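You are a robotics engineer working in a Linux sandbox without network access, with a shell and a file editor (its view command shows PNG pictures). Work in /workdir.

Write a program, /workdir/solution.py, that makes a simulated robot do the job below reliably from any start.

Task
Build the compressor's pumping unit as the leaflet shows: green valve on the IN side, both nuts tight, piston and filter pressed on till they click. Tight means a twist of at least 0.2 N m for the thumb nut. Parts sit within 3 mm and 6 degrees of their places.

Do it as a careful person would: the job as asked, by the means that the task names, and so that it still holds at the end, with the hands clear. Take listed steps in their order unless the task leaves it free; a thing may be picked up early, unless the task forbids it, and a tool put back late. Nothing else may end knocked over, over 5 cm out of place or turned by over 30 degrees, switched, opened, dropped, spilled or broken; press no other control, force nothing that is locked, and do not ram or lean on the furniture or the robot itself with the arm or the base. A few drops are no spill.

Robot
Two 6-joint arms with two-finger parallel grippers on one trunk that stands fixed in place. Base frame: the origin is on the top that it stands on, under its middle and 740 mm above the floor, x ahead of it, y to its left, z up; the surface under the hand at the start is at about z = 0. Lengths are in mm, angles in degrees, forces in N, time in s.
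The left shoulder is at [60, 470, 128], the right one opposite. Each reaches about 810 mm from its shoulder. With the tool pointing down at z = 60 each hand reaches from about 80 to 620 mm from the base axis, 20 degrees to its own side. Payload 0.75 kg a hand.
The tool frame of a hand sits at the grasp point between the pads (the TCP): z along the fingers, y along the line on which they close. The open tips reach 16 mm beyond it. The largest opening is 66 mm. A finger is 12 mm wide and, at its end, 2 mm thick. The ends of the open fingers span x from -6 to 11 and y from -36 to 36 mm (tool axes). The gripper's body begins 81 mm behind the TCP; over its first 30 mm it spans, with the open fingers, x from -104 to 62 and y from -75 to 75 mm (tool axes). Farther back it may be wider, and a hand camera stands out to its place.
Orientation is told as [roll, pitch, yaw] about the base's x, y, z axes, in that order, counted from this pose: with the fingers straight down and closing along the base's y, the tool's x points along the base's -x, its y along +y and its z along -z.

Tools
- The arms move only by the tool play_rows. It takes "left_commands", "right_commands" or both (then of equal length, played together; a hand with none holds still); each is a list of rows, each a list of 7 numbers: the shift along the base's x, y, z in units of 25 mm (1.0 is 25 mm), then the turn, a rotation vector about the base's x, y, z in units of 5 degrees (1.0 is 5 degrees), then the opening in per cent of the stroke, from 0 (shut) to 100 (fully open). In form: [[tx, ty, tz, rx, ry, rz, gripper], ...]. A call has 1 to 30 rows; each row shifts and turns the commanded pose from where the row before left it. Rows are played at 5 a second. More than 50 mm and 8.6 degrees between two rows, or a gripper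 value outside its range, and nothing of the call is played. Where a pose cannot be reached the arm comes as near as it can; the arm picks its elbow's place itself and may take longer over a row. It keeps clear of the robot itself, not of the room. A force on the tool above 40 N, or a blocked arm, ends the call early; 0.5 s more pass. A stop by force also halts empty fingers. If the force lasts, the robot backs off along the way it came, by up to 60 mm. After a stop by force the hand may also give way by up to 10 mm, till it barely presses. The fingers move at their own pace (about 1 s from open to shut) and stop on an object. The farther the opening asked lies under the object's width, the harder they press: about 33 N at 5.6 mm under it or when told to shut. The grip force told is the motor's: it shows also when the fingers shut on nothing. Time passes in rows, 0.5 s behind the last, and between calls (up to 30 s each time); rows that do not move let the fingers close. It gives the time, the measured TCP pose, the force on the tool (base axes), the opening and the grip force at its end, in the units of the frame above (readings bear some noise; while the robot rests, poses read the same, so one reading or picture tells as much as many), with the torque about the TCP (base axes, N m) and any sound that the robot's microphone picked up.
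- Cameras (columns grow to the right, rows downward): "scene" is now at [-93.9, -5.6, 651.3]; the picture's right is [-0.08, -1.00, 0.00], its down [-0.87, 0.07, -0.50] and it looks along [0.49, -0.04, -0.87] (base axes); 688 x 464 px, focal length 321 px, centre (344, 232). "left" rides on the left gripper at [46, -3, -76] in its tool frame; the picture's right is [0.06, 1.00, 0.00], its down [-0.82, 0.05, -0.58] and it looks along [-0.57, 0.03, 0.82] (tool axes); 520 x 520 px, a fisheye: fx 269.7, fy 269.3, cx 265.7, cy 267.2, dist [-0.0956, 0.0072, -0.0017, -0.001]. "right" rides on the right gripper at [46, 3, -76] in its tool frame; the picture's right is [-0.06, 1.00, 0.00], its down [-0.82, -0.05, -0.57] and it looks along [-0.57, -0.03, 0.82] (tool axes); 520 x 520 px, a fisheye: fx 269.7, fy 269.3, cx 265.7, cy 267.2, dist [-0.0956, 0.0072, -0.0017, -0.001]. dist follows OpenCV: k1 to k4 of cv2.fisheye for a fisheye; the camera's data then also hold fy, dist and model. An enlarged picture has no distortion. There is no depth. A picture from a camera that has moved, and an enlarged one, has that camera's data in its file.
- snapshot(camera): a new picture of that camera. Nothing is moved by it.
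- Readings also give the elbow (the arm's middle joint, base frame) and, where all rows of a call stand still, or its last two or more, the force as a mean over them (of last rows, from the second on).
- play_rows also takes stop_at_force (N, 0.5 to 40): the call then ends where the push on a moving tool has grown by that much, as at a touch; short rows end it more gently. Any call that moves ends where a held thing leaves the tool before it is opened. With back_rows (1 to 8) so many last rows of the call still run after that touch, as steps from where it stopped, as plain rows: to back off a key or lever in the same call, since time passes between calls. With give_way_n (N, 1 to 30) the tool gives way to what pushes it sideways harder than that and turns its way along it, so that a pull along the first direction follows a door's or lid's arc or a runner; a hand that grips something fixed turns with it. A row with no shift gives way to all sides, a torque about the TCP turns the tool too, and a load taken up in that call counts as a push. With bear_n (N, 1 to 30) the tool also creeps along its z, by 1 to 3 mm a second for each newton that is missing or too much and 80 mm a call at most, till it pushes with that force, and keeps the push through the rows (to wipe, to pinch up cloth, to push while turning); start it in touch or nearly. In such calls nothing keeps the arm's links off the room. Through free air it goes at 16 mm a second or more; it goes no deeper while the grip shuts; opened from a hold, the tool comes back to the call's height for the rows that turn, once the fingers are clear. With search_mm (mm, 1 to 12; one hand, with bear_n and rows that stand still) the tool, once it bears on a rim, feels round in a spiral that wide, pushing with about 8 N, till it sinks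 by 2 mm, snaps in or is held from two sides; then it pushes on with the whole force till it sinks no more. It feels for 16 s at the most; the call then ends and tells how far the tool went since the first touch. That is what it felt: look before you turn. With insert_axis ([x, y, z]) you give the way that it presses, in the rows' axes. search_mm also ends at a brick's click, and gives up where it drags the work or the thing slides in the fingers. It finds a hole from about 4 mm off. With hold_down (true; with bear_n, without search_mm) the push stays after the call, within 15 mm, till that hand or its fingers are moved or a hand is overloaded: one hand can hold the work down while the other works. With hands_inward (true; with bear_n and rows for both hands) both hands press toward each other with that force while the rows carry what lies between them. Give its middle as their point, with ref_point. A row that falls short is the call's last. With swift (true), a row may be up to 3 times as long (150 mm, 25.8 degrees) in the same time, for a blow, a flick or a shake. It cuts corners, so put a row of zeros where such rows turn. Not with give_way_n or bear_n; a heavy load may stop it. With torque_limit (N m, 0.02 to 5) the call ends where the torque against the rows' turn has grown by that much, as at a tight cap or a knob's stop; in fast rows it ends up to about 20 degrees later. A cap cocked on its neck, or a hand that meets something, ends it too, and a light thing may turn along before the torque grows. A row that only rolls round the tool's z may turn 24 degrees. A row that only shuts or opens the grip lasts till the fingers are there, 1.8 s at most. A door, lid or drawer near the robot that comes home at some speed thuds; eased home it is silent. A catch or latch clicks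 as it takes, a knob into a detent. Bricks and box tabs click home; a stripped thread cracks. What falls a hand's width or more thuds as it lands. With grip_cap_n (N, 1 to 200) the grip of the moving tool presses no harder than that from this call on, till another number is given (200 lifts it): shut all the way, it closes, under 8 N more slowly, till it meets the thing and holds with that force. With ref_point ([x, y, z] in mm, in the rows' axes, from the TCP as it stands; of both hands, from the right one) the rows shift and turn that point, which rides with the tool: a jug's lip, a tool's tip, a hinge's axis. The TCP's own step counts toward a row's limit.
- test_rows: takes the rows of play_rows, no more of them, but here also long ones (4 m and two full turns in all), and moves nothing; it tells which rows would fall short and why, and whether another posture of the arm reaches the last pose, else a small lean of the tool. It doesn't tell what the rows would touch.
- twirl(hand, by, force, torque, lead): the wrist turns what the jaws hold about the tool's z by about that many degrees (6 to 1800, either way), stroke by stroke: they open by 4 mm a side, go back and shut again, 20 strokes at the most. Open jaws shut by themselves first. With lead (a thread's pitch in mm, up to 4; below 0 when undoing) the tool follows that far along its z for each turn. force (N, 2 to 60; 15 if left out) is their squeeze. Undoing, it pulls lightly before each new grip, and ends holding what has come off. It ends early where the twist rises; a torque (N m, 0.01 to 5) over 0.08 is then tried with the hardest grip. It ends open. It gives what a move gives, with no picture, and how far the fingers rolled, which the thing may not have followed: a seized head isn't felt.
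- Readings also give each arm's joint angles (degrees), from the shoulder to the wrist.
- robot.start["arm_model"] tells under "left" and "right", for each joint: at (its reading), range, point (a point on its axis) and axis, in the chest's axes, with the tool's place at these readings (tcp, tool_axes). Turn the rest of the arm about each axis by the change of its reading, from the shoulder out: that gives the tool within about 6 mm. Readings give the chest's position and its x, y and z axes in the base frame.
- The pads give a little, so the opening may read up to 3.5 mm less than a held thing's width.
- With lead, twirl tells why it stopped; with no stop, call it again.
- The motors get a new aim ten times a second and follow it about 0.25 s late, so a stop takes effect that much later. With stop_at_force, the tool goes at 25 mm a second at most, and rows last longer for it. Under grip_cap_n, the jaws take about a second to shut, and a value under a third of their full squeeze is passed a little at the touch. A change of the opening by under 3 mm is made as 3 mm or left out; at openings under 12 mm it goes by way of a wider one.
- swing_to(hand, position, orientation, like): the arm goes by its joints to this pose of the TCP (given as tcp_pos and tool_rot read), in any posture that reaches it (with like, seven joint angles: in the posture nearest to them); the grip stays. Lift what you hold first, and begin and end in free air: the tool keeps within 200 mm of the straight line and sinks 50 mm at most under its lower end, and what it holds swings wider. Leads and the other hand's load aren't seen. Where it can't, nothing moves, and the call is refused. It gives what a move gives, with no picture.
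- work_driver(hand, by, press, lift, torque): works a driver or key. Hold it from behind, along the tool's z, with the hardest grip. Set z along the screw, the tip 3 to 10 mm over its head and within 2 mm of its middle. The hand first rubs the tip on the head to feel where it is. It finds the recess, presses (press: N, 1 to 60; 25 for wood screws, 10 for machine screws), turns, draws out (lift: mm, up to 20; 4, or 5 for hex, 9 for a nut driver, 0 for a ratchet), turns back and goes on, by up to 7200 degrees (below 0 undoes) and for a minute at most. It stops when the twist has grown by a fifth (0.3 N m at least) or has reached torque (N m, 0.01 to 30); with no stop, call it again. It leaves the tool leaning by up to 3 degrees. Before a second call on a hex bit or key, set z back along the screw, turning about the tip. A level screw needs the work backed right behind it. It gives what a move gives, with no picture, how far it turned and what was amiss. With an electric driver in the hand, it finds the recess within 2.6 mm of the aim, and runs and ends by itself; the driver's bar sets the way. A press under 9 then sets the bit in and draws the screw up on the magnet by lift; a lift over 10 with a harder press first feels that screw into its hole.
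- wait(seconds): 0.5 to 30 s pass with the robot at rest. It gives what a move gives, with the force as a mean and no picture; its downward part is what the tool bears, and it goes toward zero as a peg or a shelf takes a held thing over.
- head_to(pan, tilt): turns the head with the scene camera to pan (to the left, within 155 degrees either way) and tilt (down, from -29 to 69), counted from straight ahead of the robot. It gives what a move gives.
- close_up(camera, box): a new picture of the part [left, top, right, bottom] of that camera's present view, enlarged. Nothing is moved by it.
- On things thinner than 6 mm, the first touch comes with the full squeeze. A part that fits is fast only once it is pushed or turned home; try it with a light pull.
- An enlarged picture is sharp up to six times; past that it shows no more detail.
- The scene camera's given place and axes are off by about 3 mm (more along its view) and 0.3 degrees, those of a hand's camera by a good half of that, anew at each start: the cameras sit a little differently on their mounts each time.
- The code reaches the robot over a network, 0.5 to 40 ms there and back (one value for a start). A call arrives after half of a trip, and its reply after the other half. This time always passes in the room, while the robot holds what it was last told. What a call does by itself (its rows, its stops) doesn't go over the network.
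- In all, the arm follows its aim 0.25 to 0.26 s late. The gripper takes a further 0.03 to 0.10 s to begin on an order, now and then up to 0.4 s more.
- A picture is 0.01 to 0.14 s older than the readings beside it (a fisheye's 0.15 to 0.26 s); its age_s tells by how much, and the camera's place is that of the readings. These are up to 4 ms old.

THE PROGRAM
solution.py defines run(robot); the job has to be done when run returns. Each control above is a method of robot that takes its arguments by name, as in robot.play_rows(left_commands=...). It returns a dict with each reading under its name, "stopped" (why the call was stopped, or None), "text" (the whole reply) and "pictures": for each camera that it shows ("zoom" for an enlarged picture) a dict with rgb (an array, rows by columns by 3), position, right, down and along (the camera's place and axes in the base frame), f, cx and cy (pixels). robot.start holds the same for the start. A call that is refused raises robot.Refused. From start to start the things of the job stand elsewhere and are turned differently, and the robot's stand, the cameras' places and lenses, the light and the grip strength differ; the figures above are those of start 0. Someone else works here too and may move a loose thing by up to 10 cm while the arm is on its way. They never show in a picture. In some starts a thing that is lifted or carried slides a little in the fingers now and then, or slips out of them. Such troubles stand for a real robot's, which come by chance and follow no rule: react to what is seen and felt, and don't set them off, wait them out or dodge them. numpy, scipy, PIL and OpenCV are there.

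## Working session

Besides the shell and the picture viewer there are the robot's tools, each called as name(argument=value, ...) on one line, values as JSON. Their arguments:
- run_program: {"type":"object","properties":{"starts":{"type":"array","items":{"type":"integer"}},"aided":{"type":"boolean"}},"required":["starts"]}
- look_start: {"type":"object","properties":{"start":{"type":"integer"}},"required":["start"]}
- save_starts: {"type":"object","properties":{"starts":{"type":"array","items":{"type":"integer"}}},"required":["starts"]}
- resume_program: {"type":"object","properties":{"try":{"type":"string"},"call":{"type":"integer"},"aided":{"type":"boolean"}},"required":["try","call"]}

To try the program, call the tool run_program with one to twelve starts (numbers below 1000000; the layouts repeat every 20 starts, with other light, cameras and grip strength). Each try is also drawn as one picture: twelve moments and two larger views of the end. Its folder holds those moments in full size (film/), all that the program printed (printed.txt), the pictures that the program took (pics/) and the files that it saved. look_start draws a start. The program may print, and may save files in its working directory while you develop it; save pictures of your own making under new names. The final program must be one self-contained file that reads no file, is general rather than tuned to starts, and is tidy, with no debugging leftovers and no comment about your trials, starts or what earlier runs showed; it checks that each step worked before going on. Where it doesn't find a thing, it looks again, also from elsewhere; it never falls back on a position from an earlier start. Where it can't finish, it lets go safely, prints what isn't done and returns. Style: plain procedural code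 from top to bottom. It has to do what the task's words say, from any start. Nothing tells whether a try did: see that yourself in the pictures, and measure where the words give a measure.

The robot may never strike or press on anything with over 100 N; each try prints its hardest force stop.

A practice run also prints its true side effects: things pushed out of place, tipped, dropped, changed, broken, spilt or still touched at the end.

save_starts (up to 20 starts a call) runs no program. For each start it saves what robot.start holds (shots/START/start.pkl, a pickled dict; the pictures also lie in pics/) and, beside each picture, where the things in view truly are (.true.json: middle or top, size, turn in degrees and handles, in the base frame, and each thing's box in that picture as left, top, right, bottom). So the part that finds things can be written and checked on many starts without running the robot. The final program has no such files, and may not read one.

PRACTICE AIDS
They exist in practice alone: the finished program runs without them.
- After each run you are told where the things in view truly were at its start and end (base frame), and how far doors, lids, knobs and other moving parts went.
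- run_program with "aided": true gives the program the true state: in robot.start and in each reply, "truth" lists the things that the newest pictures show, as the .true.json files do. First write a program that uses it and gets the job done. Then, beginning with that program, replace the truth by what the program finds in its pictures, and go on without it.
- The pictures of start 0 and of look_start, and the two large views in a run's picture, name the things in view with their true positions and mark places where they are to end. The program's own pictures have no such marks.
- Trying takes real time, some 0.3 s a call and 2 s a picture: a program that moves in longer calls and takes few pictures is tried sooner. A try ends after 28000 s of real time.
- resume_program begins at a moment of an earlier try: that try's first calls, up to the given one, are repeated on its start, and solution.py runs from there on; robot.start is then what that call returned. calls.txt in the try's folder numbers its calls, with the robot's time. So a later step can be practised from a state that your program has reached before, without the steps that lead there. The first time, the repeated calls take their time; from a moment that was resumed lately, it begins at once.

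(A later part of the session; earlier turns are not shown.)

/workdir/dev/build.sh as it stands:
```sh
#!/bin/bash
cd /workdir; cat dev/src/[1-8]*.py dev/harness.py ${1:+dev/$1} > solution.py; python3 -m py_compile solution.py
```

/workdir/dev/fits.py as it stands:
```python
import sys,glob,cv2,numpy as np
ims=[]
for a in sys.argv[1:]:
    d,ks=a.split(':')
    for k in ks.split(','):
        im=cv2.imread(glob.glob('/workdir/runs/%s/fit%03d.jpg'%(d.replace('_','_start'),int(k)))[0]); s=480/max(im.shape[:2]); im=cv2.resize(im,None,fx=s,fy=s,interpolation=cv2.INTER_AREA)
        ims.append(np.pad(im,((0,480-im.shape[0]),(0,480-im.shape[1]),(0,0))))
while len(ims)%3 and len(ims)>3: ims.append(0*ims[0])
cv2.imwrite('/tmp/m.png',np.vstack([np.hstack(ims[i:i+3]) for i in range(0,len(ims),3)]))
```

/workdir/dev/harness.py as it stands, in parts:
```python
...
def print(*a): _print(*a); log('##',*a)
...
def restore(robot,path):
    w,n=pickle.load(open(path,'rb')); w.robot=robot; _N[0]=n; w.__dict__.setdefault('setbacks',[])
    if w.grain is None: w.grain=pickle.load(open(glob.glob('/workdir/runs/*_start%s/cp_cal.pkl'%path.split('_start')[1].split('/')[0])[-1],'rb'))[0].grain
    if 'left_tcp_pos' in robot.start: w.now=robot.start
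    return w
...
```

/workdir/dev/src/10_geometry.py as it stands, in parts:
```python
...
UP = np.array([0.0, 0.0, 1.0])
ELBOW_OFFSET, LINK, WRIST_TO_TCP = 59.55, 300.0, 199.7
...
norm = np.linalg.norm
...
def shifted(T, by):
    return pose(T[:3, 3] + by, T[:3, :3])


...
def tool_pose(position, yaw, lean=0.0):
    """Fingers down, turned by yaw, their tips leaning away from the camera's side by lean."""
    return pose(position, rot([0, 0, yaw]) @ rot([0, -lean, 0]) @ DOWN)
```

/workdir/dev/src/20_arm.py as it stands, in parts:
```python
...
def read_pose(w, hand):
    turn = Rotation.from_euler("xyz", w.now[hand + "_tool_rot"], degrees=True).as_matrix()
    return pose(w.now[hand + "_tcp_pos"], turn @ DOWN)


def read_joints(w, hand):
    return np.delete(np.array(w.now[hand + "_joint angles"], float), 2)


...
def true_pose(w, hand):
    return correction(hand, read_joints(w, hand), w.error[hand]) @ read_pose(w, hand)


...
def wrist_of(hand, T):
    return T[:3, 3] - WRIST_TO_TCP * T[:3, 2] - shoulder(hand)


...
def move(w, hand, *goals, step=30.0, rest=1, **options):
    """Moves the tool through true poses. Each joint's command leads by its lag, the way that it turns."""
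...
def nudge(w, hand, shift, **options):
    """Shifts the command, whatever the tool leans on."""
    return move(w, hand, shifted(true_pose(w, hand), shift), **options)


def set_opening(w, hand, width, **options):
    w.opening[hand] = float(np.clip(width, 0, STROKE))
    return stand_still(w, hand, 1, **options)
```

View /tmp/m.png

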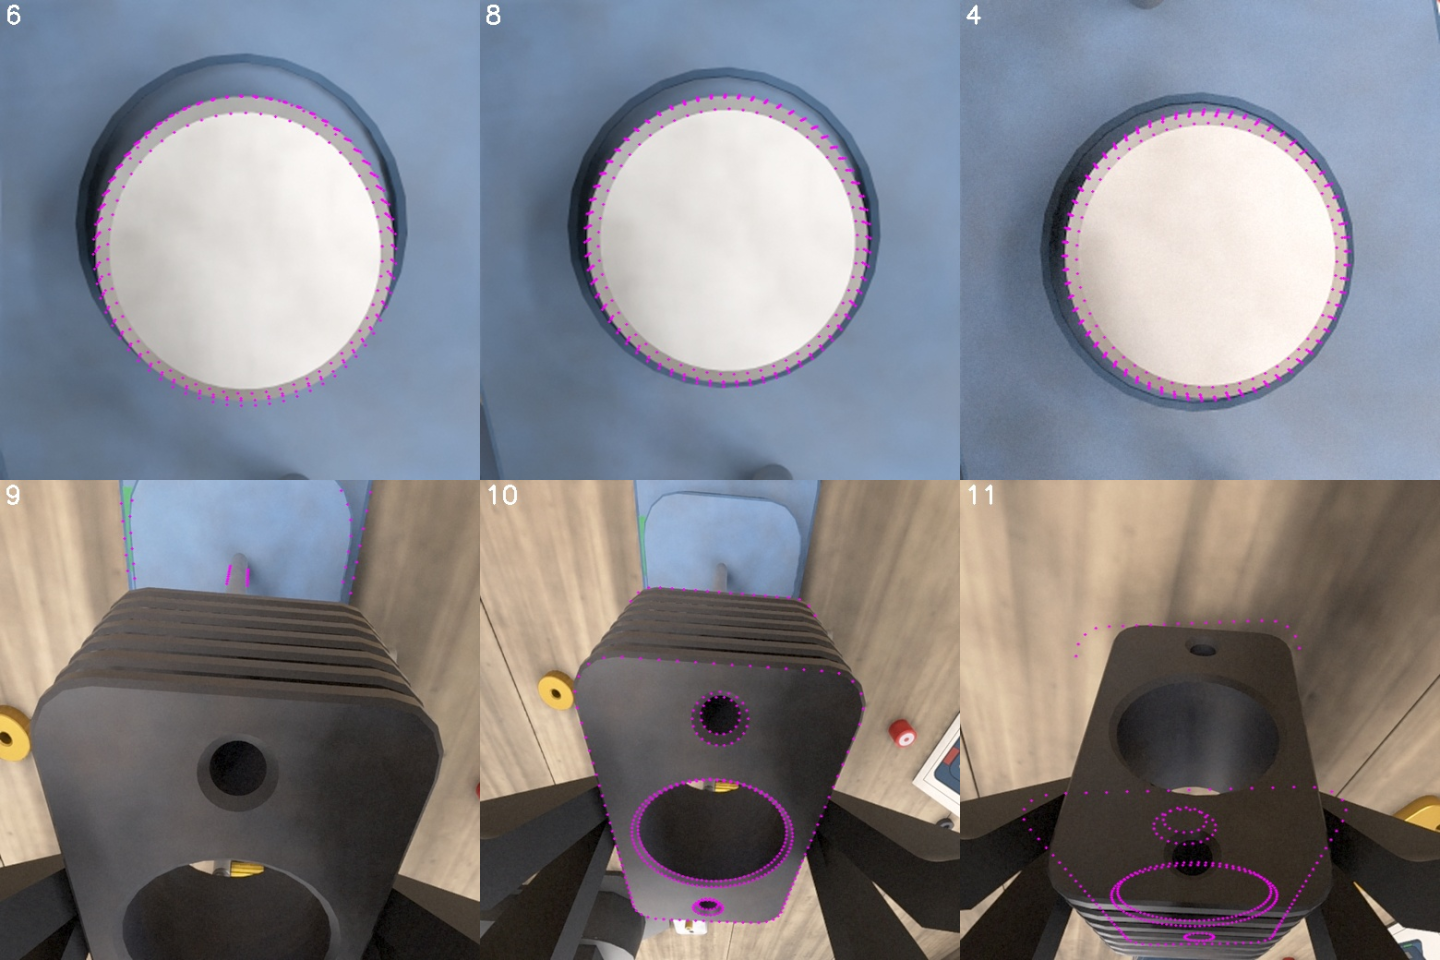

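```bash
cd /workdir; cat > dev/expF.py <<'EOF'
def run(robot):
    w=restore(robot,'/workdir/runs/039_start49/cp_1.pkl'); h='left'; w.opening[h]=43
    rec=[]
    def P(d,z=260,az=-68):
        wz=z+WRIST_TO_TCP-128; r=np.sqrt(d*d-wz*wz)
        return tool_pose([60+r*np.cos(np.radians(az)),470+r*np.sin(np.radians(az)),z],-68)
    def go(T,step,tag):
        q0=read_joints(w,h); r=move(w,h,T,step=step); q=read_joints(w,h)
        rec.append((tag,q0,q,r[h+'_ft_force'],r[h+'_ft_torque'],bool(r['stopped']),read_pose(w,h)))
        print(tag,'dq',(q-q0)[:3].round(1),'q3 %.0f d %.0f'%(q[2],norm(wrist_of(h,read_pose(w,h)))),'F %.0f'%norm(r[h+'_ft_force']),'STOP' if r['stopped'] else '',w.now[h+'_opening'])
    nudge(w,h,150*UP)
    for load in (1,0):
        for d in (520,560,575,585,592):
            go(P(d-30),20,'pre')
            go(P(d),20,'out%d fast'%d); go(P(d-10),3,'in slow'); go(P(d),3,'out slow'); go(P(d-20),20,'in fast')
        if load:
            move(w,h,tool_pose([290,317,200],0),tool_pose([290,317,42],0),step=15); set_opening(w,h,66); nudge(w,h,200*UP)
    pickle.dump(rec,open('rec.pkl','wb'))
EOF
dev/build.sh expF.py; sed -n '102,118p' runs/039_start49/calls.txt | tr '\n' ';'; python3 dev/fits.py 039_56:3 039_59:3 039_58:9; grep -A14 "^piston" runs/039_start56/log.txt | cut -c1-150 | head -16
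```

```text
102 188.2 s test_rows;103 191.4 s play_rows;104 194.1 s play_rows;105 194.1 s snapshot;106 194.7 s close_up;107 196.3 s play_rows;108 197.7 s play_rows;109 198.8 s play_rows;110 200.8 s play_rows;111 203.2 s play_rows;112 206.3 s play_rows;113 207.6 s play_rows;114 207.7 s snapshot;115 208.4 s close_up;116 208.5 s close_up;117 209.8 s play_rows;118 211.1 s play_rows;piston left leans 15/15 cost 0.2/2.0 True   t 99.7 call 43
[0]  locate piston [0.1 0.6 0.4] 0.94
  settle [-1.8  1.1  8.8] [ 1.3 -0.7  0.2]
  gripped 30.2 27.3 [ 1.5 -0.3 -0.7]
[1]  fit crankcase [ 0.7  0.2 -0.5] [ 0.   0.  -0.3] [0.93] 276
[2]  fit piston [-0.3 -0.8  0.6] [-0.1  0.   0. ] [0.96] 277
  settle [-2.   3.5 11.2] [ 1.2 -0.1 -0.6] [ 0.3 -0.1 -1.1]
  sink 9>8.5 11>7.0 4>1.0 3>1.2 left -0.3 [-0.4, 0.4, 14.5]
  foot at [-0.6 -2.4 -0.2]
  settle [ 0.3 -0.2 11.1] [ 0.7 -2.4  3.8] [-1.1 -2.4  3.9] [-2.3 -1.7  3.5] [-2.2 -1.   3.5] [-2.7 -2.5  2. ] [-2.1 -0.4 -0.6]
  >> 76 play_rows snap
  sink 8>3.4 5>0.0 left 2.6 [-2.5, -3.6, 28.0]
[3]  seated 0.0 [ 0.3  3.9 -7.9] 0.42 291
## Trouble with the piston: the piston does not sit on its place
  look for ['spacer'] [284.1 -17.5]
```

View /tmp/m.png

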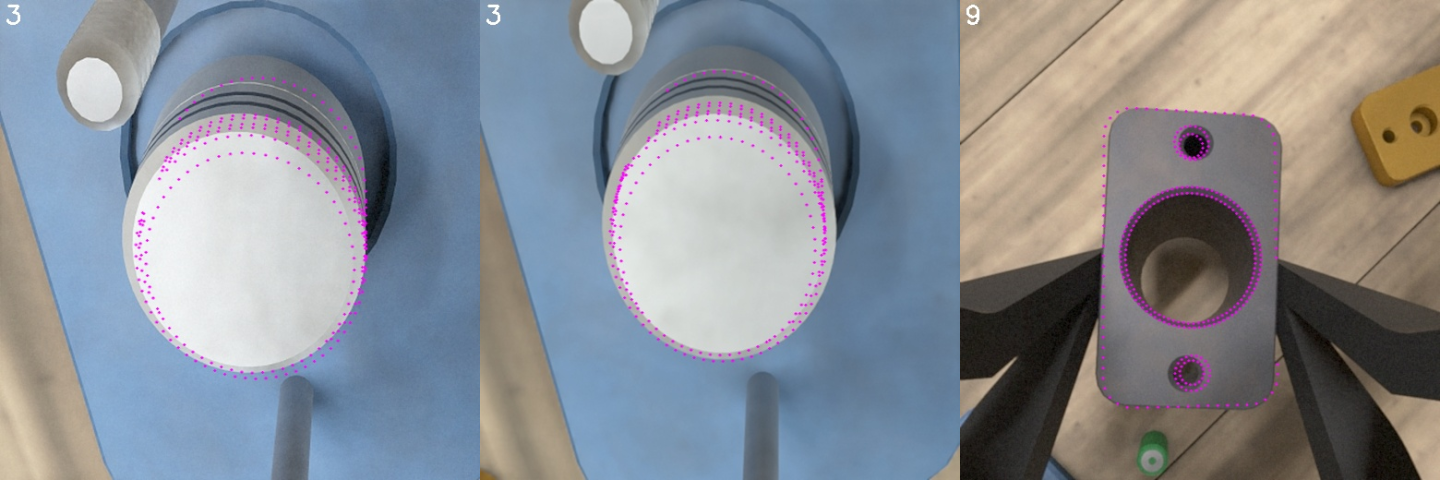

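resume_program(try="039_start49", call=110)

```text
start 49: the program ran to its end; ended at 283 s after 55 calls; force stops 0; side effects: none; picture: runs/040_start49/film.png
truly, at the start (base frame, mm): cylinder liner middle [191.0, 205.0, 25.0], turned -37.0 degrees; finned cylinder middle [290.0, 317.0, 23.0], turned 162.0 degrees; valve plate middle [335.0, 82.0, 5.0], turned 78.0 degrees; inlet valve middle [317.0, -127.0, 10.0], turned 49.0 degrees; outlet valve middle [379.0, -138.0, 10.0], turned -26.0 degrees; cylinder head middle [197.0, -460.0, 18.0], turned -85.0 degrees; black spacer middle [482.0, -245.0, 4.0], turned 31.0 degrees; black spacer middle [271.0, -169.0, 4.0], turned 152.0 degrees; piston middle [157.0, -190.0, 14.0], turned -142.0 degrees; thumb nut middle [95.0, -124.0, 7.0], turned -12.0 degrees; thumb nut middle [321.0, -440.0, 7.0], turned 83.0 degrees; intake filter middle [238.0, -214.0, 15.0], turned 0.0 degrees; pump crankcase middle [230.0, -70.0, 81.0], turned -90.0 degrees; leaflet middle [521.0, 15.0, 133.0], turned -92.0 degrees
truly, at the end (base frame, mm): cylinder liner middle [220.0, -70.0, 87.0], turned -51.0 degrees; finned cylinder middle [271.0, 317.0, 23.0], turned 179.0 degrees; valve plate middle [335.0, 82.0, 5.0], turned 78.0 degrees; inlet valve middle [317.0, -127.0, 10.0], turned 49.0 degrees; outlet valve middle [379.0, -138.0, 10.0], turned -26.0 degrees; cylinder head middle [197.0, -460.0, 18.0], turned -85.0 degrees; black spacer middle [271.0, -169.0, 4.0], turned 152.0 degrees; piston middle [220.0, -70.0, 86.0], turned -159.0 degrees; thumb nut middle [95.0, -124.0, 7.0], turned -12.0 degrees; thumb nut middle [321.0, -440.0, 7.0], turned 83.0 degrees; intake filter middle [238.0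, -214.0, 15.0], turned 0.0 degrees; pump crankcase middle [230.0, -70.0, 81.0], turned -90.0 degrees; leaflet middle [521.0, 15.0, 133.0], turned -92.0 degrees
 F 15  51.9
in slow dq [ 0.1 -2.   2.6] q3 76 d 512 F 12  51.9
out slow dq [ 0.1  1.8 -2.9] q3 73 d 520 F 15  51.9
in fast dq [-0.1 -4.7  6.4] q3 79 d 502 F 11  51.9
pre dq [ 0.   7.4 -9.7] q3 70 d 529 F 16  51.9
out560 fast dq [  0.1   8.9 -12.5] q3 57 d 558 F 17  51.9
in slow dq [ 0.  -1.8  1.8] q3 59 d 554 F 15  51.9
out slow dq [ 0.   1.5 -2.5] q3 56 d 559 F 18  51.9
in fast dq [ 0.  -5.2  8.5] q3 65 d 540 F 14  51.9
pre dq [ 0.   0.9 -1.9] q3 63 d 545 F 17  51.9
out575 fast dq [  0.1  10.4 -15.7] q3 47 d 576 F 20  51.9
in slow dq [-0.1 -2.9  4.4] q3 52 d 568 F 18  51.9
out slow dq [ 0.   2.1 -3.6] q3 48 d 574 F 7  51.9
in fast dq [ 0.  -5.6  9.3] q3 58 d 557 F 16  51.9
pre dq [ 0.  -1.1  1.4] q3 59 d 554 F 15  51.9
out585 fast dq [  0.   10.6 -17. ] q3 42 d 584 F 21  51.9
in slow dq [-0.1 -2.3  4.4] q3 46 d 578 F 20  51.9
out slow dq [ 0.2  2.4 -4.9] q3 41 d 585 F 22  51.9
in fast dq [ 0.  -6.4 11.1] q3 52 d 567 F 18  51.9
pre dq [ 0.  -2.1  2.9] q3 55 d 561 F 16  51.9
out592 fast dq [ -0.1  11.3 -18.3] q3 37 d 591 F 21  51.9
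in slow dq [ 0.  -2.3  4.1] q3 41 d 585 F 21  51.9
out slow dq [ 0.   2.6 -5.4] q3 36 d 592 F 22  51.9
in fast dq [ 0.3 -7.2 13.2] q3 49 d 573 F 18  51.9
pre dq [ 34.5  16.7 -18.5] q3 83 d 490 F 7  65.9
out520 fast dq [  0.1   8.1 -10.2] q3 73 d 520 F 10  65.9
in slow dq [-0.1 -2.6  2.6] q3 76 d 512 F 11  65.9
out slow dq [-0.1  2.6 -2.8] q3 73 d 520 F 10  65.9
in fast dq [-0.1 -6.   7.3] q3 80 d 499 F 11  65.9
pre dq [  0.2   9.4 -11.3] q3 69 d 531 F 11  65.9
out560 fast dq [  0.3   8.1 -12.9] q3 56 d 560 F 12  65.9
in slow dq [-0.4 -3.4  4.8] q3 61 d 550 F 14  65.9
out slow dq [ 0.2  3.7 -5.1] q3 56 d 561 F 14  65.9
in fast dq [ 0.2 -6.   8.3] q3 64 d 543 F 13  65.9
pre dq [-0.5  0.7 -0.2] q3 64 d 543 F 11  65.9
out575 fast dq [  0.4  10.5 -16.1] q3 48 d 575 F 14  65.9
in slow dq [ 0.  -3.7  4.8] q3 52 d 567 F 16  65.9
out slow dq [ 0.   3.  -3.9] q3 49 d 574 F 14  65.9
in fast dq [ 0.  -6.1  8.9] q3 58 d 557 F 14  65.9
pre dq [ 0.  -0.5  1.1] q3 59 d 555 F 3  65.9
out585 fast dq [ -0.1  11.9 -18.8] q3 40 d 587 F 16  65.9
in slow dq [-0.1 -5.3  8.2] q3 48 d 575 F 17  65.9
out slow dq [ 0.2  4.3 -6.8] q3 41 d 585 F 16  65.9
in fast dq [-0.1 -7.  10.9] q3 52 d 568 F 15  65.9
pre dq [ 0.  -1.5  3. ] q3 55 d 562 F 15  65.9
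out592 fast dq [  0.1  11.7 -19.1] q3 36 d 592 F 16  65.9
in slow dq [ 0.  -4.6  7.4] q3 43 d 582 F 18  65.9
out slow dq [ 0.   4.8 -8.2] q3 35 d 593 F 13  65.9
in fast dq [-0.1 -8.4 14.2] q3 49 d 572 F 16  65.9
```

```bash
cd /workdir; cat > dev/expF.py <<'EOF'
def run(robot):
    r=robot.start
    print(r['text'][:1500])
EOF
dev/build.sh expF.py
```

```text
(no output)
```

resume_program(try="039_start49", call=118)

```text
start 49: the program ran to its end; ended at 211 s after 0 calls; force stops 1, the hardest at 40 N; side effects: pump barrel is still touched; picture: runs/041_start49/film.png
truly, at the start (base frame, mm): cylinder liner middle [191.0, 205.0, 25.0], turned -37.0 degrees; finned cylinder middle [290.0, 317.0, 23.0], turned 162.0 degrees; valve plate middle [335.0, 82.0, 5.0], turned 78.0 degrees; inlet valve middle [317.0, -127.0, 10.0], turned 49.0 degrees; outlet valve middle [379.0, -138.0, 10.0], turned -26.0 degrees; cylinder head middle [197.0, -460.0, 18.0], turned -85.0 degrees; black spacer middle [482.0, -245.0, 4.0], turned 31.0 degrees; black spacer middle [271.0, -169.0, 4.0], turned 152.0 degrees; piston middle [157.0, -190.0, 14.0], turned -142.0 degrees; thumb nut middle [95.0, -124.0, 7.0], turned -12.0 degrees; thumb nut middle [321.0, -440.0, 7.0], turned 83.0 degrees; intake filter middle [238.0, -214.0, 15.0], turned 0.0 degrees; pump crankcase middle [230.0, -70.0, 81.0], turned -90.0 degrees; leaflet middle [521.0, 15.0, 133.0], turned -92.0 degrees
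truly, at the end (base frame, mm): cylinder liner middle [220.0, -70.0, 87.0], turned -51.0 degrees; finned cylinder middle [219.0, -73.0, 186.0], turned 90.0 degrees; valve plate middle [335.0, 82.0, 5.0], turned 78.0 degrees; inlet valve middle [317.0, -127.0, 10.0], turned 49.0 degrees; outlet valve middle [379.0, -138.0, 10.0], turned -26.0 degrees; cylinder head middle [197.0, -460.0, 18.0], turned -85.0 degrees; black spacer middle [271.0, -169.0, 4.0], turned 152.0 degrees; piston middle [220.0, -70.0, 86.0], turned -159.0 degrees; thumb nut middle [95.0, -124.0, 7.0], turned -12.0 degrees; thumb nut middle [321.0, -440.0, 7.0], turned 83.0 degrees; intake filter middle [238.0, -214.0, 15.0], turned 0.0 degrees; pump crankcase middle [230.0, -70.0, 81.0], turned -90.0 degrees; leaflet middle [521.0, 15.0, 133.0], turned -92.0 degrees
clock: 211.1
left_tcp_pos: [220.6, -68.0, 205.5]
left_tool_rot: [-3.4, -13.6, -88.3]
left_ft_force: [-4.9, 15.4, -11.7]
left_ft_torque: [-0.15, 0.02, 0.03]
left_opening: 51.9
left_grip_force: 20.3
left_joint angles: [70.8, 36.7, 0.0, 40.5, 7.2, 90.8, -17.1]
left_elbow: [134.9, 255.9, 333.0]
right_tcp_pos: [257.3, -471.8, 289.1]
right_tool_rot: [-0.1, -0.8, 2.4]
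right_ft_force: [0.6, 0.5, 1.3]
right_ft_torque: [-0.03, 0.03, 0.01]
right_opening: 49.4
right_grip_force: 0.1
right_joint angles: [-0.4, -29.7, 0.0, 106.1, -0.1, 102.8, -2.9]
right_elbow: [-37.0, -469.0, 418.1]
left joints allow a turn about the tool's z of: [150.0, -190.0]
chest position: [-0.0, 0.0, 128.1]
chest axes: [[1.0, 0.0, 0.0], [0.0, 1.0, 0.0], [0.0, 0.0, 1.0]]
head pan, tilt: [0.1, 62.0]
stops so far: 1, the hardest at 40 N
stopped in row 5 (left hand): the force on the tool passed its limit at 40 N (the readings are from after the stop); the commanded pose is now the measured one
```

resume_program(try="039_start58", call=135)

```text
start 58: the program ran to its end; ended at 237 s after 0 calls; force stops 1, the hardest at 40 N; side effects: pump barrel is still touched; picture: runs/042_start58/film.png
truly, at the start (base frame, mm): cylinder liner middle [84.0, 37.0, 25.0], turned -87.0 degrees; finned cylinder middle [93.0, 185.0, 23.0], turned 96.0 degrees; valve plate middle [231.0, 248.0, 5.0], turned 70.0 degrees; inlet valve middle [254.0, 0.0, 10.0], turned -16.0 degrees; outlet valve middle [339.0, -258.0, 10.0], turned 56.0 degrees; cylinder head middle [236.0, -521.0, 18.0], turned -145.0 degrees; black spacer middle [391.0, -375.0, 4.0], turned -178.0 degrees; black spacer middle [259.0, -430.0, 4.0], turned 147.0 degrees; piston middle [338.0, 2.0, 14.0], turned 85.0 degrees; thumb nut middle [313.0, -301.0, 7.0], turned 90.0 degrees; thumb nut middle [351.0, -167.0, 7.0], turned -18.0 degrees; intake filter middle [175.0, -390.0, 15.0], turned -47.0 degrees; regulator bonnet middle [305.0, 520.0, 32.0], turned -90.0 degrees; pressure gauge middle [190.0, 523.0, 43.0], turned -90.0 degrees; valve plunger middle [280.0, 650.0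, 25.0], turned -90.0 degrees; blue coupler middle [190.0, 627.0, 34.0], turned -90.0 degrees
truly, at the end (base frame, mm): cylinder liner middle [220.0, -119.0, 87.0], turned -131.0 degrees; finned cylinder middle [198.0, 56.0, 110.0], turned -33.0 degrees; valve plate middle [231.0, 248.0, 5.0], turned 70.0 degrees; inlet valve middle [254.0, 0.0, 10.0], turned -16.0 degrees; cylinder head middle [236.0, -521.0, 18.0], turned -145.0 degrees; piston middle [220.0, -120.0, 86.0], turned 100.0 degrees; thumb nut middle [351.0, -167.0, 7.0], turned -18.0 degrees; intake filter middle [175.0, -390.0, 15.0], turned -47.0 degrees; pump crankcase middle [230.0, -120.0, 81.0], turned -90.0 degrees; pressure gauge middle [190.0, 523.0, 43.0], turned -90.0 degrees; regulator bonnet middle [305.0, 520.0, 32.0], turned -90.0 degrees; blue coupler middle [190.0, 627.0, 34.0], turned -90.0 degrees; wooden stand middle [190.0, 575.0, 11.0], turned -90.0 degrees; valve plunger middle [280.0, 650.0, 25.0], turned -90.0 degrees; leaflet middle [535.0, -197.0, 133.0], turned -84.0 degrees; regulator block middle [210.0, 800.0, 19.0], turned -90.0 degrees
clock: 237.0
left_tcp_pos: [259.3, 471.8, 289.7]
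left_tool_rot: [1.7, -0.6, 0.4]
left_ft_force: [-0.4, 0.6, -0.2]
left_ft_torque: [0.0, 0.05, -0.02]
left_opening: 62.3
left_grip_force: 0.1
left_joint angles: [1.1, -29.2, 0.0, 105.6, -1.7, 103.0, 1.1]
left_elbow: [-34.0, 472.1, 419.0]
right_tcp_pos: [201.3, 51.7, 128.2]
right_tool_rot: [6.7, -5.0, 148.0]
right_ft_force: [-0.5, -0.8, -4.5]
right_ft_torque: [-0.17, 0.06, 0.01]
right_opening: 52.1
right_grip_force: 21.2
right_joint angles: [72.5, 47.2, 0.0, 35.6, 6.6, 102.4, -74.8]
right_elbow: [138.2, -221.0, 287.9]
right joints allow a turn about the tool's z of: [250.0, -100.0]
chest position: [0.0, -0.0, 128.0]
chest axes: [[1.0, 0.0, 0.0], [0.0, 1.0, 0.0], [0.0, 0.0, 1.0]]
head pan, tilt: [0.0, 62.0]
stops so far: 1, the hardest at 40 N
stopped in row 6 (right hand): the force on the tool passed its limit at 40 N (the readings are from after the stop); the commanded pose is now the measured one
```

```bash
cd /workdir; cat > dev/expF.py <<'EOF'
def run(robot):
    w=restore(robot,'/workdir/runs/039_start58/cp_1.pkl'); h='right'; w.opening[h]=43
    def P(d,z,az=55):
        wz=z+WRIST_TO_TCP-128; r=np.sqrt(d*d-wz*wz)
        return tool_pose([60+r*np.cos(np.radians(az)),-470+r*np.sin(np.radians(az)),z],150)
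    def go(step,tag,*T):
        q0=read_joints(w,h); r=move(w,h,*T,step=step); q=read_joints(w,h)
        return '%s q3 %.0f F%.0f%s;'%(tag,q[2],norm(r[h+'_ft_force']),' STOP'+r['stopped'][11:17] if r['stopped'] else '')
    T=true_pose(w,h); move(w,h,shifted(T,[-8,-35,10]),step=5); nudge(w,h,[0,-30,60],step=10); nudge(w,h,[0,-30,100],step=10)
    for d in (550,565,575,583,590,596):
        o=[go(15,'pre',P(d,240))]
        o+=[go(25,'up',P(d,320)),go(20,'down',P(d,240)),go(10,'upslow',P(d,290)),go(10,'downslow',P(d,240))]
        for k in range(2): o.append(go(5,'cyc',shifted(P(d,240),8*UP),P(d,240)))
        print(d,*o,w.now[h+'_opening'])
EOF
dev/build.sh expF.py; sed -n '124,135p' runs/039_start58/calls.txt | tr '\n' ';'
```

```text
124 220.5 s play_rows;125 223.8 s play_rows;126 223.9 s snapshot;127 224.6 s close_up;128 226.2 s play_rows;129 227.5 s play_rows;130 229.0 s play_rows;131 230.7 s play_rows;132 232.2 s play_rows;133 233.3 s play_rows;134 235.2 s play_rows;135 237.0 s play_rows;
```

resume_program(try="039_start58", call=134)

```text
start 58: the program ran to its end; ended at 312 s after 45 calls; force stops 2, the hardest at 40 N; side effects: pump barrel is still touched; picture: runs/043_start58/film.png
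truly, at the start (base frame, mm): cylinder liner middle [84.0, 37.0, 25.0], turned -87.0 degrees; finned cylinder middle [93.0, 185.0, 23.0], turned 96.0 degrees; valve plate middle [231.0, 248.0, 5.0], turned 70.0 degrees; inlet valve middle [254.0, 0.0, 10.0], turned -16.0 degrees; outlet valve middle [339.0, -258.0, 10.0], turned 56.0 degrees; cylinder head middle [236.0, -521.0, 18.0], turned -145.0 degrees; black spacer middle [391.0, -375.0, 4.0], turned -178.0 degrees; black spacer middle [259.0, -430.0, 4.0], turned 147.0 degrees; piston middle [338.0, 2.0, 14.0], turned 85.0 degrees; thumb nut middle [313.0, -301.0, 7.0], turned 90.0 degrees; thumb nut middle [351.0, -167.0, 7.0], turned -18.0 degrees; intake filter middle [175.0, -390.0, 15.0], turned -47.0 degrees; regulator bonnet middle [305.0, 520.0, 32.0], turned -90.0 degrees; pressure gauge middle [190.0, 523.0, 43.0], turned -90.0 degrees; valve plunger middle [280.0, 650.0, 25.0], turned -90.0 degrees; blue coupler middle [190.0, 627.0, 34.0], turned -90.0 degrees
truly, at the end (base frame, mm): cylinder liner middle [220.0, -119.0, 87.0], turned -131.0 degrees; finned cylinder middle [349.0, -56.0, 226.0], turned -30.0 degrees; valve plate middle [231.0, 248.0, 5.0], turned 70.0 degrees; inlet valve middle [254.0, 0.0, 10.0], turned -16.0 degrees; outlet valve middle [339.0, -258.0, 10.0], turned 56.0 degrees; cylinder head middle [236.0, -521.0, 18.0], turned -145.0 degrees; black spacer middle [391.0, -375.0, 4.0], turned -178.0 degrees; black spacer middle [259.0, -430.0, 4.0], turned 147.0 degrees; piston middle [220.0, -120.0, 86.0], turned 100.0 degrees; thumb nut middle [313.0, -301.0, 7.0], turned 90.0 degrees; thumb nut middle [351.0, -167.0, 7.0], turned -18.0 degrees; intake filter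 middle [175.0, -390.0, 15.0], turned -47.0 degrees; pressure gauge middle [190.0, 523.0, 43.0], turned -90.0 degrees; pump crankcase middle [230.0, -120.0, 81.0], turned -90.0 degrees; regulator bonnet middle [305.0, 520.0, 32.0], turned -90.0 degrees; leaflet middle [535.0, -197.0, 133.0], turned -84.0 degrees
550 pre q3 60 F11; up q3 58 F10; down q3 63 F2; upslow q3 61 F10; downslow q3 63 F11; cyc q3 61 F10; cyc q3 62 F9; 52.1
565 pre q3 55 F16; up q3 51 F10; down q3 56 F4; upslow q3 54 F10; downslow q3 56 F8; cyc q3 54 F13; cyc q3 54 F16; 52.1
575 pre q3 49 F17; up q3 46 F10; down q3 50 F10; upslow q3 49 F10; downslow q3 50 F4; cyc q3 49 F15; cyc q3 48 F18; 52.1
583 pre q3 44 F20; up q3 40 F10; down q3 48 F4; upslow q3 41 F9; downslow q3 45 F2; cyc q3 44 F18; cyc q3 44 F20; 52.1
590 pre q3 40 F20; up q3 36 F9; down q3 41 F8; upslow q3 38 F10; downslow q3 40 F4; cyc q3 38 F17; cyc q3 39 F20; 52.1
596 pre q3 33 F20; up q3 29 F9; down q3 37 F5; upslow q3 32 F11; downslow q3 35 F5; cyc q3 34 F21; cyc q3 34 F20; 52.1
```

```bash
cd /workdir; grep ">>" runs/043_start58/log.txt | head -5 | cut -c1-250; sed -n '135,139p' runs/043_start58/calls.txt; ls runs/042_start58/film
```

```text
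  >> 97 play_rows stopped in row 5 (right hand): the force on the tool passed its limit at 40 N (the readings are from after the; stops so far:1, the hardest at 40 N
  >> 98 play_rows stopped in row 6 (right hand): the force on the tool passed its limit at 40 N (the readings are from after the; stops so far:2, the hardest at 40 N
  >> 99 play_rows stops so far:2, the hardest at 40 N
  >> 100 play_rows stops so far:2, the hardest at 40 N
  >> 101 play_rows stops so far:2, the hardest at 40 N
135 236.6 s play_rows
136 238.1 s play_rows
137 241.1 s play_rows
138 244.6 s play_rows
139 246.3 s play_rows
00_0s.png
01_16s.png
02_32s.png
03_84s.png
04_98s.png
05_110s.png
06_125s.png
07_142s.png
08_160s.png
09_191s.png
10_214s.png
11_237s.png
```

View /workdir/runs/042_start58/film.png

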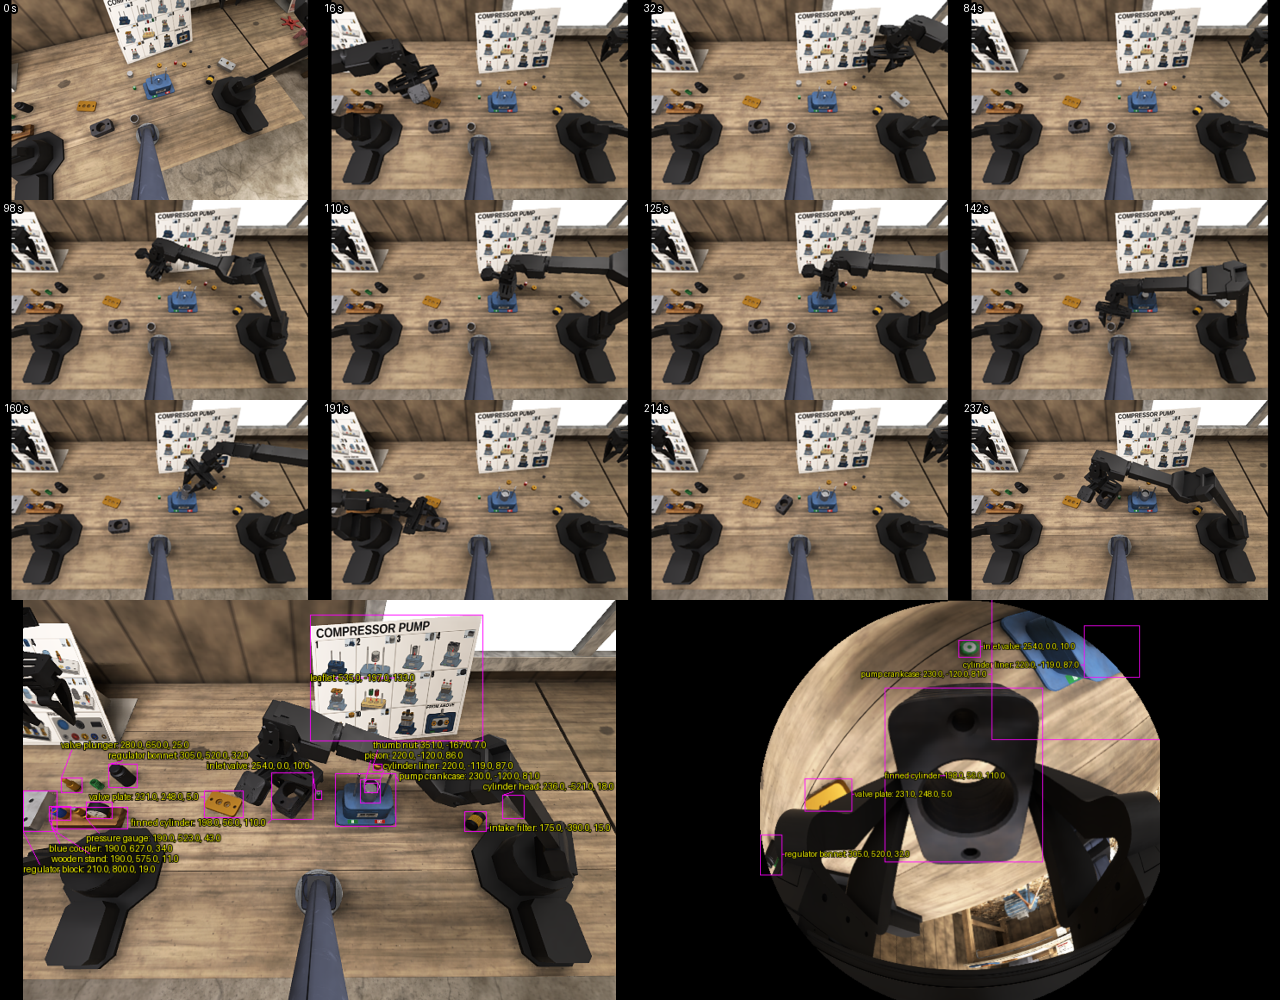

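```bash
cd /workdir; cat > dev/expF.py <<'EOF'
def run(robot):
    r=robot.start; h='right'
    def show(r): print(r[h+'_tcp_pos'],np.delete(r[h+'_joint angles'],2),r[h+'_ft_force'],r[h+'_ft_torque'],(r['stopped'] or '')[:18] if 'stopped' in r else '')
    show(r)
    for d in [(-1,-4.5,1.3)]*7+[(0,0,8)]*6+[(1,4.5,-4)]*6:
        r=robot.play_rows(right_commands=[[d[0]/25,d[1]/25,d[2]/25,0,0,0,65]]); show(r)
EOF
dev/build.sh expF.py
```

```text
(no output)
```

resume_program(try="039_start58", call=134)

```text
start 58: the program ran to its end; ended at 249 s after 19 calls; force stops 1, the hardest at 40 N; side effects: pump barrel is still touched; picture: runs/044_start58/film.png
truly, at the start (base frame, mm): cylinder liner middle [84.0, 37.0, 25.0], turned -87.0 degrees; finned cylinder middle [93.0, 185.0, 23.0], turned 96.0 degrees; valve plate middle [231.0, 248.0, 5.0], turned 70.0 degrees; inlet valve middle [254.0, 0.0, 10.0], turned -16.0 degrees; outlet valve middle [339.0, -258.0, 10.0], turned 56.0 degrees; cylinder head middle [236.0, -521.0, 18.0], turned -145.0 degrees; black spacer middle [391.0, -375.0, 4.0], turned -178.0 degrees; black spacer middle [259.0, -430.0, 4.0], turned 147.0 degrees; piston middle [338.0, 2.0, 14.0], turned 85.0 degrees; thumb nut middle [313.0, -301.0, 7.0], turned 90.0 degrees; thumb nut middle [351.0, -167.0, 7.0], turned -18.0 degrees; intake filter middle [175.0, -390.0, 15.0], turned -47.0 degrees; regulator bonnet middle [305.0, 520.0, 32.0], turned -90.0 degrees; pressure gauge middle [190.0, 523.0, 43.0], turned -90.0 degrees; valve plunger middle [280.0, 650.0, 25.0], turned -90.0 degrees; blue coupler middle [190.0, 627.0, 34.0], turned -90.0 degrees
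truly, at the end (base frame, mm): cylinder liner middle [220.0, -119.0, 87.0], turned -131.0 degrees; finned cylinder middle [202.0, 68.0, 72.0], turned -33.0 degrees; valve plate middle [231.0, 248.0, 5.0], turned 70.0 degrees; inlet valve middle [254.0, 0.0, 10.0], turned -16.0 degrees; outlet valve middle [339.0, -258.0, 10.0], turned 56.0 degrees; cylinder head middle [236.0, -521.0, 18.0], turned -145.0 degrees; piston middle [220.0, -120.0, 86.0], turned 100.0 degrees; thumb nut middle [351.0, -167.0, 7.0], turned -18.0 degrees; intake filter middle [175.0, -390.0, 15.0], turned -47.0 degrees; pump crankcase middle [230.0, -120.0, 81.0], turned -90.0 degrees; pressure gauge middle [190.0, 523.0, 43.0], turned -90.0 degrees; regulator bonnet middle [305.0, 520.0, 32.0], turned -90.0 degrees; blue coupler middle [190.0, 627.0, 34.0], turned -90.0 degrees; wooden stand middle [190.0, 575.0, 11.0], turned -90.0 degrees; valve plunger middle [280.0, 650.0, 25.0], turned -90.0 degrees; leaflet middle [535.0, -197.0, 133.0], turned -84.0 degrees
[206.0, 69.4, 82.1] [ 72.5  47.3  44.1   6.7  89.3 -76. ] [0.1, 1.4, -9.9] [0.19, 0.05, 0.0] 
[205.2, 66.2, 76.0] [ 72.5  47.2  45.5   6.7  88.9 -76. ] [8.5, 27.5, -6.6] [-0.19, 0.14, 0.02] 
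[203.1, 60.0, 62.1] [ 72.5  47.2  48.2   6.6  87.8 -76. ] [0.9, 3.4, -2.6] [-0.16, 0.13, 0.04] stopped in row 1 (
[201.2, 54.0, 49.9] [ 72.5  47.2  50.6   6.6  86.8 -76. ] [4.4, 12.7, -5.5] [-0.18, 0.13, 0.0] 
[200.0, 49.0, 44.6] [ 72.4  46.7  52.6   6.6  86.  -76.2] [4.7, 19.1, -7.5] [-0.2, 0.14, -0.04] 
[198.6, 44.0, 46.7] [ 72.4  45.2  55.    6.6  85.1 -76.3] [5.7, 18.3, -7.7] [-0.16, 0.11, 0.01] 
[197.5, 39.8, 49.4] [ 72.4  43.8  57.    6.6  84.4 -76.5] [5.2, 18.2, -6.4] [-0.19, 0.1, 0.05] 
[197.3, 34.9, 50.0] [ 72.3  42.6  59.    6.6  83.6 -76.7] [5.3, 16.8, -7.7] [-0.16, 0.11, -0.01] 
[196.6, 33.0, 53.9] [ 72.3  42.3  59.    6.6  84.4 -76.7] [1.1, 3.3, -11.3] [0.21, -0.01, -0.04] 
[196.9, 33.7, 62.6] [ 72.3  42.   57.9   6.6  85.7 -76.7] [1.4, 3.9, -11.3] [0.23, 0.02, -0.01] 
[196.7, 33.1, 70.5] [ 72.3  41.6  56.9   6.6  87.1 -76.5] [1.9, 4.0, -10.8] [0.19, -0.05, 0.0] 
[197.2, 34.3, 78.5] [ 72.3  41.6  55.5   6.6  88.5 -76.4] [0.8, 3.7, -11.2] [0.21, 0.02, 0.01] 
[197.5, 35.0, 86.8] [ 72.3  41.5  54.    6.6  90.  -76.1] [1.6, 3.3, -10.9] [0.21, -0.01, -0.04] 
[197.1, 34.6, 93.6] [ 72.3  41.3  53.1   6.6  91.2 -75.9] [1.4, 4.5, -10.8] [0.27, 0.01, -0.03] 
[199.0, 39.8, 102.7] [ 72.3  41.3  51.4   6.6  91.6 -75.8] [-2.0, -7.4, -10.1] [0.2, 0.03, -0.03] 
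[200.2, 44.0, 106.5] [ 72.3  41.7  49.8   6.6  91.9 -75.7] [-5.8, -14.2, -9.3] [0.24, -0.02, -0.02] 
[201.5, 48.2, 102.6] [ 72.3  43.1  48.    6.6  92.3 -75.7] [-5.0, -14.1, -9.1] [0.21, 0.0, 0.01] 
[202.9, 52.5, 98.5] [ 72.3  44.6  46.1   6.6  92.7 -75.6] [-4.7, -15.1, -8.6] [0.21, -0.03, -0.02] 
[204.4, 58.0, 94.9] [ 72.3  46.5  43.2   6.6  93.7 -75.4] [-5.7, -16.0, -8.6] [0.2, 0.02, -0.01] 
[204.9, 63.0, 90.9] [ 72.4  48.3  40.6   6.6  94.5 -75.2] [-4.7, -17.0, -7.5] [0.18, 0.01, 0.0]
```

```bash
cd /workdir
python3 - <<'EOF'
import pickle,numpy as np
r=pickle.load(open('runs/040_start49/rec.pkl','rb'))
for i in (1,2,3,4,11,12,13,14,26,27,28,29,36,37,38,39): print(r[i][0],r[i][3],r[i][4])
EOF
grep -h "sink" runs/03[489]*/log.txt | head -0; for k in piston liner finned "valve plate" head; do echo -n "$k: "; grep -h -A12 "^$k" runs/03[89]*/log.txt | grep gripped | awk '{printf "%s/%s ",$2,$3}' | cut -c1-150; echo; done
```

```text
out520 fast [-3.8, 8.7, -12.0] [-0.22, 0.0, 0.02]
in slow [4.0, -11.3, -2.0] [0.05, -0.03, 0.0]
out slow [-4.5, 8.6, -11.1] [-0.23, 0.03, 0.0]
in fast [4.1, -10.5, -0.8] [0.17, 0.08, 0.04]
out575 fast [-5.4, 13.1, -13.8] [-0.13, -0.12, 0.0]
in slow [7.6, -15.7, 1.5] [0.09, 0.18, 0.01]
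out slow [-1.5, 2.2, -6.6] [0.1, 0.14, -0.04]
in fast [5.3, -15.3, 1.3] [0.15, 0.11, -0.05]
out520 fast [-3.6, 7.2, -5.3] [-0.21, 0.0, -0.05]
in slow [3.6, -8.6, 5.4] [0.2, 0.11, 0.01]
out slow [-3.6, 8.5, -4.7] [-0.14, -0.15, 0.06]
in fast [4.3, -8.4, 4.9] [0.19, 0.09, -0.03]
out575 fast [-4.5, 11.4, -7.0] [-0.17, -0.08, 0.01]
in slow [5.2, -14.0, 5.8] [0.17, 0.15, -0.02]
out slow [-5.0, 11.2, -7.1] [-0.12, -0.02, -0.02]
in fast [4.5, -12.5, 5.6] [0.16, 0.0, 0.0]
piston: 30.2/27.3 30.3/22.3 30.2/27.6 30.4/21.1 30.1/26.7 30.4/20.0 30.4/20.6 30.2/27.8 30.0/26.3 30.4/18.9 30.2/25.6 30.4/21.2 30.2/29.7 30.2/27.3 30.4/20.6 

liner: 37.3/27.3 37.2/22.3 37.0/32.5 37.4/20.6 37.2/27.6 37.2/19.4 37.4/21.0 37.1/27.8 37.3/19.0 37.2/21.3 37.2/25.5 37.2/28.1 37.2/19.9 37.4/20.5 

finned: 51.8/29.5 51.9/24.2 51.8/29.0 51.8/21.8 51.9/29.2 53.6/23.8 53.1/25.1 51.9/29.5 51.9/21.1 53.0/24.6 51.7/22.4 51.8/26.6 52.0/29.7 53.6/24.1 52.1/21.1 

valve plate: 51.8/29.9 51.9/24.3 51.8/29.9 51.8/22.2 51.9/29.7 51.9/29.7 51.9/22.6 51.8/26.9 51.8/27.3 51.8/27.3 52.0/29.7 52.0/29.4 51.8/23.1 

head: 51.8/30.8 51.9/24.8 51.8/31.0 51.8/23.0 51.8/21.8 51.9/30.7 51.8/30.3 51.9/22.4 51.8/27.6 52.0/29.8 11.5/19.6 51.8/22.0 
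```

```bash
cd /workdir; show(){ grep -v "stops so far:[0-9]*, the hardest at 40 N$" runs/$1/log.txt | grep -B$3 -A$4 "$2" | cut -c1-190; echo ...; }; show 039_start55 "left the tool; the" 7 8; show 039_start59 "left the tool; the" 6 6; show 039_start59 "have missed" 4 6;  show 039_start56 "Trouble with the filter" 12 10
```

```text
[17]  locate valve plate [-1.2 -9.   0.2] 0.35
## Trouble with the valve plate: the valve plate is not where it was
survey cra[217  -3] nut[110  38] nut[ 322 -289] spa[105 -84] gre[ 231 -249] spa[ 328 -153] val[168 203] fil[ 243 -206]L hea[347 -12] red[ 113 -248] missing []
valve plate left leans -0/-0 cost 0.2/0.2 True   t 315.2 call 204
[18]  locate valve plate [-0.2  0.3  1.7] 0.99
  settle [ 1.2 -0.1  8.8] [-1.   0.5  0.5]
  gripped 51.8 27.3 [-1.3  0.4 -0.6]
  >> 212 play_rows stopped in row 5 (left hand): the held thing left the tool; the commanded pose is now the measured one
## Trouble with the valve plate: stopped in row 5 (left hand): the held thing left the tool; the commanded pose i
survey cra[217  -3] nut[110  38] nut[ 322 -289] spa[105 -84] gre[ 231 -249] spa[ 328 -153] val[166 205] hea[347 -12] fil[ 243 -206]L red[ 113 -248] missing []
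valve plate left leans 15/15 cost 0.3/0.7 True   t 338.4 call 224
[19]  locate valve plate [0.6 0.6 1.4] 0.97
  settle [0.6 0.9 8.5] [ 0.3 -0.4  0.1]
  gripped 51.8 27.3 [ 0.1 -0.  -1.1]
[20]  fit crankcase [ 1.1  1.1 -0.2] [ 0.  0. -0.] [0.88] 111
[21]  fit valve plate [-0.1  0.2 -0.3] [ 0.3 -0.1 -0. ] [0.92] 221
  settle [2.4 1.1 9.5] [-1.1 -0.2 -1.2] [-0.2  0.6  1.6]
...
[12]  seated 0.0 [-0.6 -0.2  0.7] 0.98 319
== checkpoint 1 call 117 t 204.1
finned cylinder left leans -50/-50 cost 6.3/13.1 [170. 288.  -0.]  rough t 204.1 call 119
[13]  locate finned cylinder [-0.4 -0.   0.5] 0.99
  settle [ 0.1  1.8 10.4] [-0.3 -1.4 -0.8]
  gripped 53.4 25.3 [-0.6 -1.  -1. ]
  >> 127 play_rows stopped in row 7 (left hand): the held thing left the tool; the commanded pose is now the measured one
## Trouble with the finned cylinder: stopped in row 7 (left hand): the held thing left the tool; the commanded pose i
survey cra[172 -11] nut[ 86 -87] nut[ 270 -309] val[291 168] gre[294  69] spa[306 -86] fin[-16 226] hea[  -5 -271] spa[ 439 -155] red[ 334 -272] fil[ 405 -219]L missing []
finned cylinder left leans 50/50 cost 2.5/9.8 [170. 288.  -0.]   t 226.0 call 139
[14]  locate finned cylinder [-0.3 -0.8  1.3] 0.85
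  settle [-0.9 -0.4  8.7] [ 0.2 -0.1  0.2]
  gripped 51.8 22.6 [ 0.4 -0.  -0.3]
[15]  fit finned cylinder [ 0.2 -0.2  0. ] [-0.5  0.2  0.2] [0.86] 239
...
== checkpoint 6 call 334 t 501.6
spacer left leans 10/10 cost 0.4/1.0 True   t 510.8 call 339
[40]  locate spacer [0.3 0.1 0.4] 0.98
  settle [-0.6  0.1  3. ] [-0.5  1.9 -2.8] [ 1.1 -1.9  5.7] [-0.9  2.2 -3. ] [ 1.2 -2.3  3. ] [-0.3  1.3 -3. ]
## Trouble with the spacer: the fingers have missed the spacer
survey cra[172  -9] nut[ 86 -87] nut[ 270 -309] spa[ 270 -176] spa[ 439 -155] fil[ 405 -219]L missing []
spacer right leans 15/15 cost 0.2/1.2 True   t 541.2 call 363
[41]  locate spacer [ 0.1 -0.1  0.4] 0.93
  settle [-0.9  0.1  9.6] [ 0.6 -0.   0.4]
  gripped 15.0 18.4 [ 0.4 -0.5 -0.1]
[42]  fit crankcase [-0.3 -0.1  0.3] [ 0.  -0.   0.5] [0.89] 102
...
  twist 0.16 z 154.1 [ 3.7  1.5 16.8] 25.0 26.8 
[85]  locate nut [-0.1 -0.   0.2] 0.95
  settle [ 0.8 -1.3  8.9] [-1.1  0.3 -0.3]
  twist 0.23 z 154.2 [ 4.   1.2 16.4] 24.8 32.8 
[86]  seated 0.0 [-0.3  0.2  0.3] 1.0 172
== checkpoint 10 call 752 t 1077.3
filter right leans 45/45 cost 4.9/18.3 [ 206.  -310.    14.8]  rough t 1077.3 call 753
[87]  locate filter [-1.  -0.9  0.8] 0.79
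  settle [-1.  -0.8  9.7] [ 0.3  0.5 -0.4]
  gripped 43.2 27.5 [ 0.4  0.5 -0.7]
[88]  fit filter [-3.3 -1.5  0.8] [-0.8 -9.8 -1.3] [0.5, 0.56] 146
  sink 9>9.4 16>16.0 7>3.6 4>1.1 3>1.8 left -1.1 [2.0, -3.1, 21.9]
## Trouble with the filter: stopped in row 1 (right hand): the force on the tool passed its limit at 40 N (t
survey cra[174 -13] fil[ 199 -310]L missing []
filter right leans -35/55 cost 1.0/5.8 [ 242. -288.   -0.]   t 1112.8 call 784
[89]  locate filter [-0.2  0.   0. ] 0.88
  settle [-0.9 -0.   8.5] [-0.6 -0.8 -2.3]
  gripped 28.8 26.6 [-0.4 -1.2 -2.3]
[90]  fit filter [ 0.4 -0.2  0.8] [-0.3  0.6  1. ] [0.85] 141
  sink 9>8.7 16>15.9 9>5.6 3>0.4 left 0.7 [-3.0, -5.8, 21.2]
filter right leans 5/5 cost 0.0/0.6 True   t 1149.6 call 803
[91]  locate filter [-1.  -1.5 -0.2] 0.8
  settle [ 0.  -0.2  8.9] [ 0.4 -0.5  0.3]
...
```

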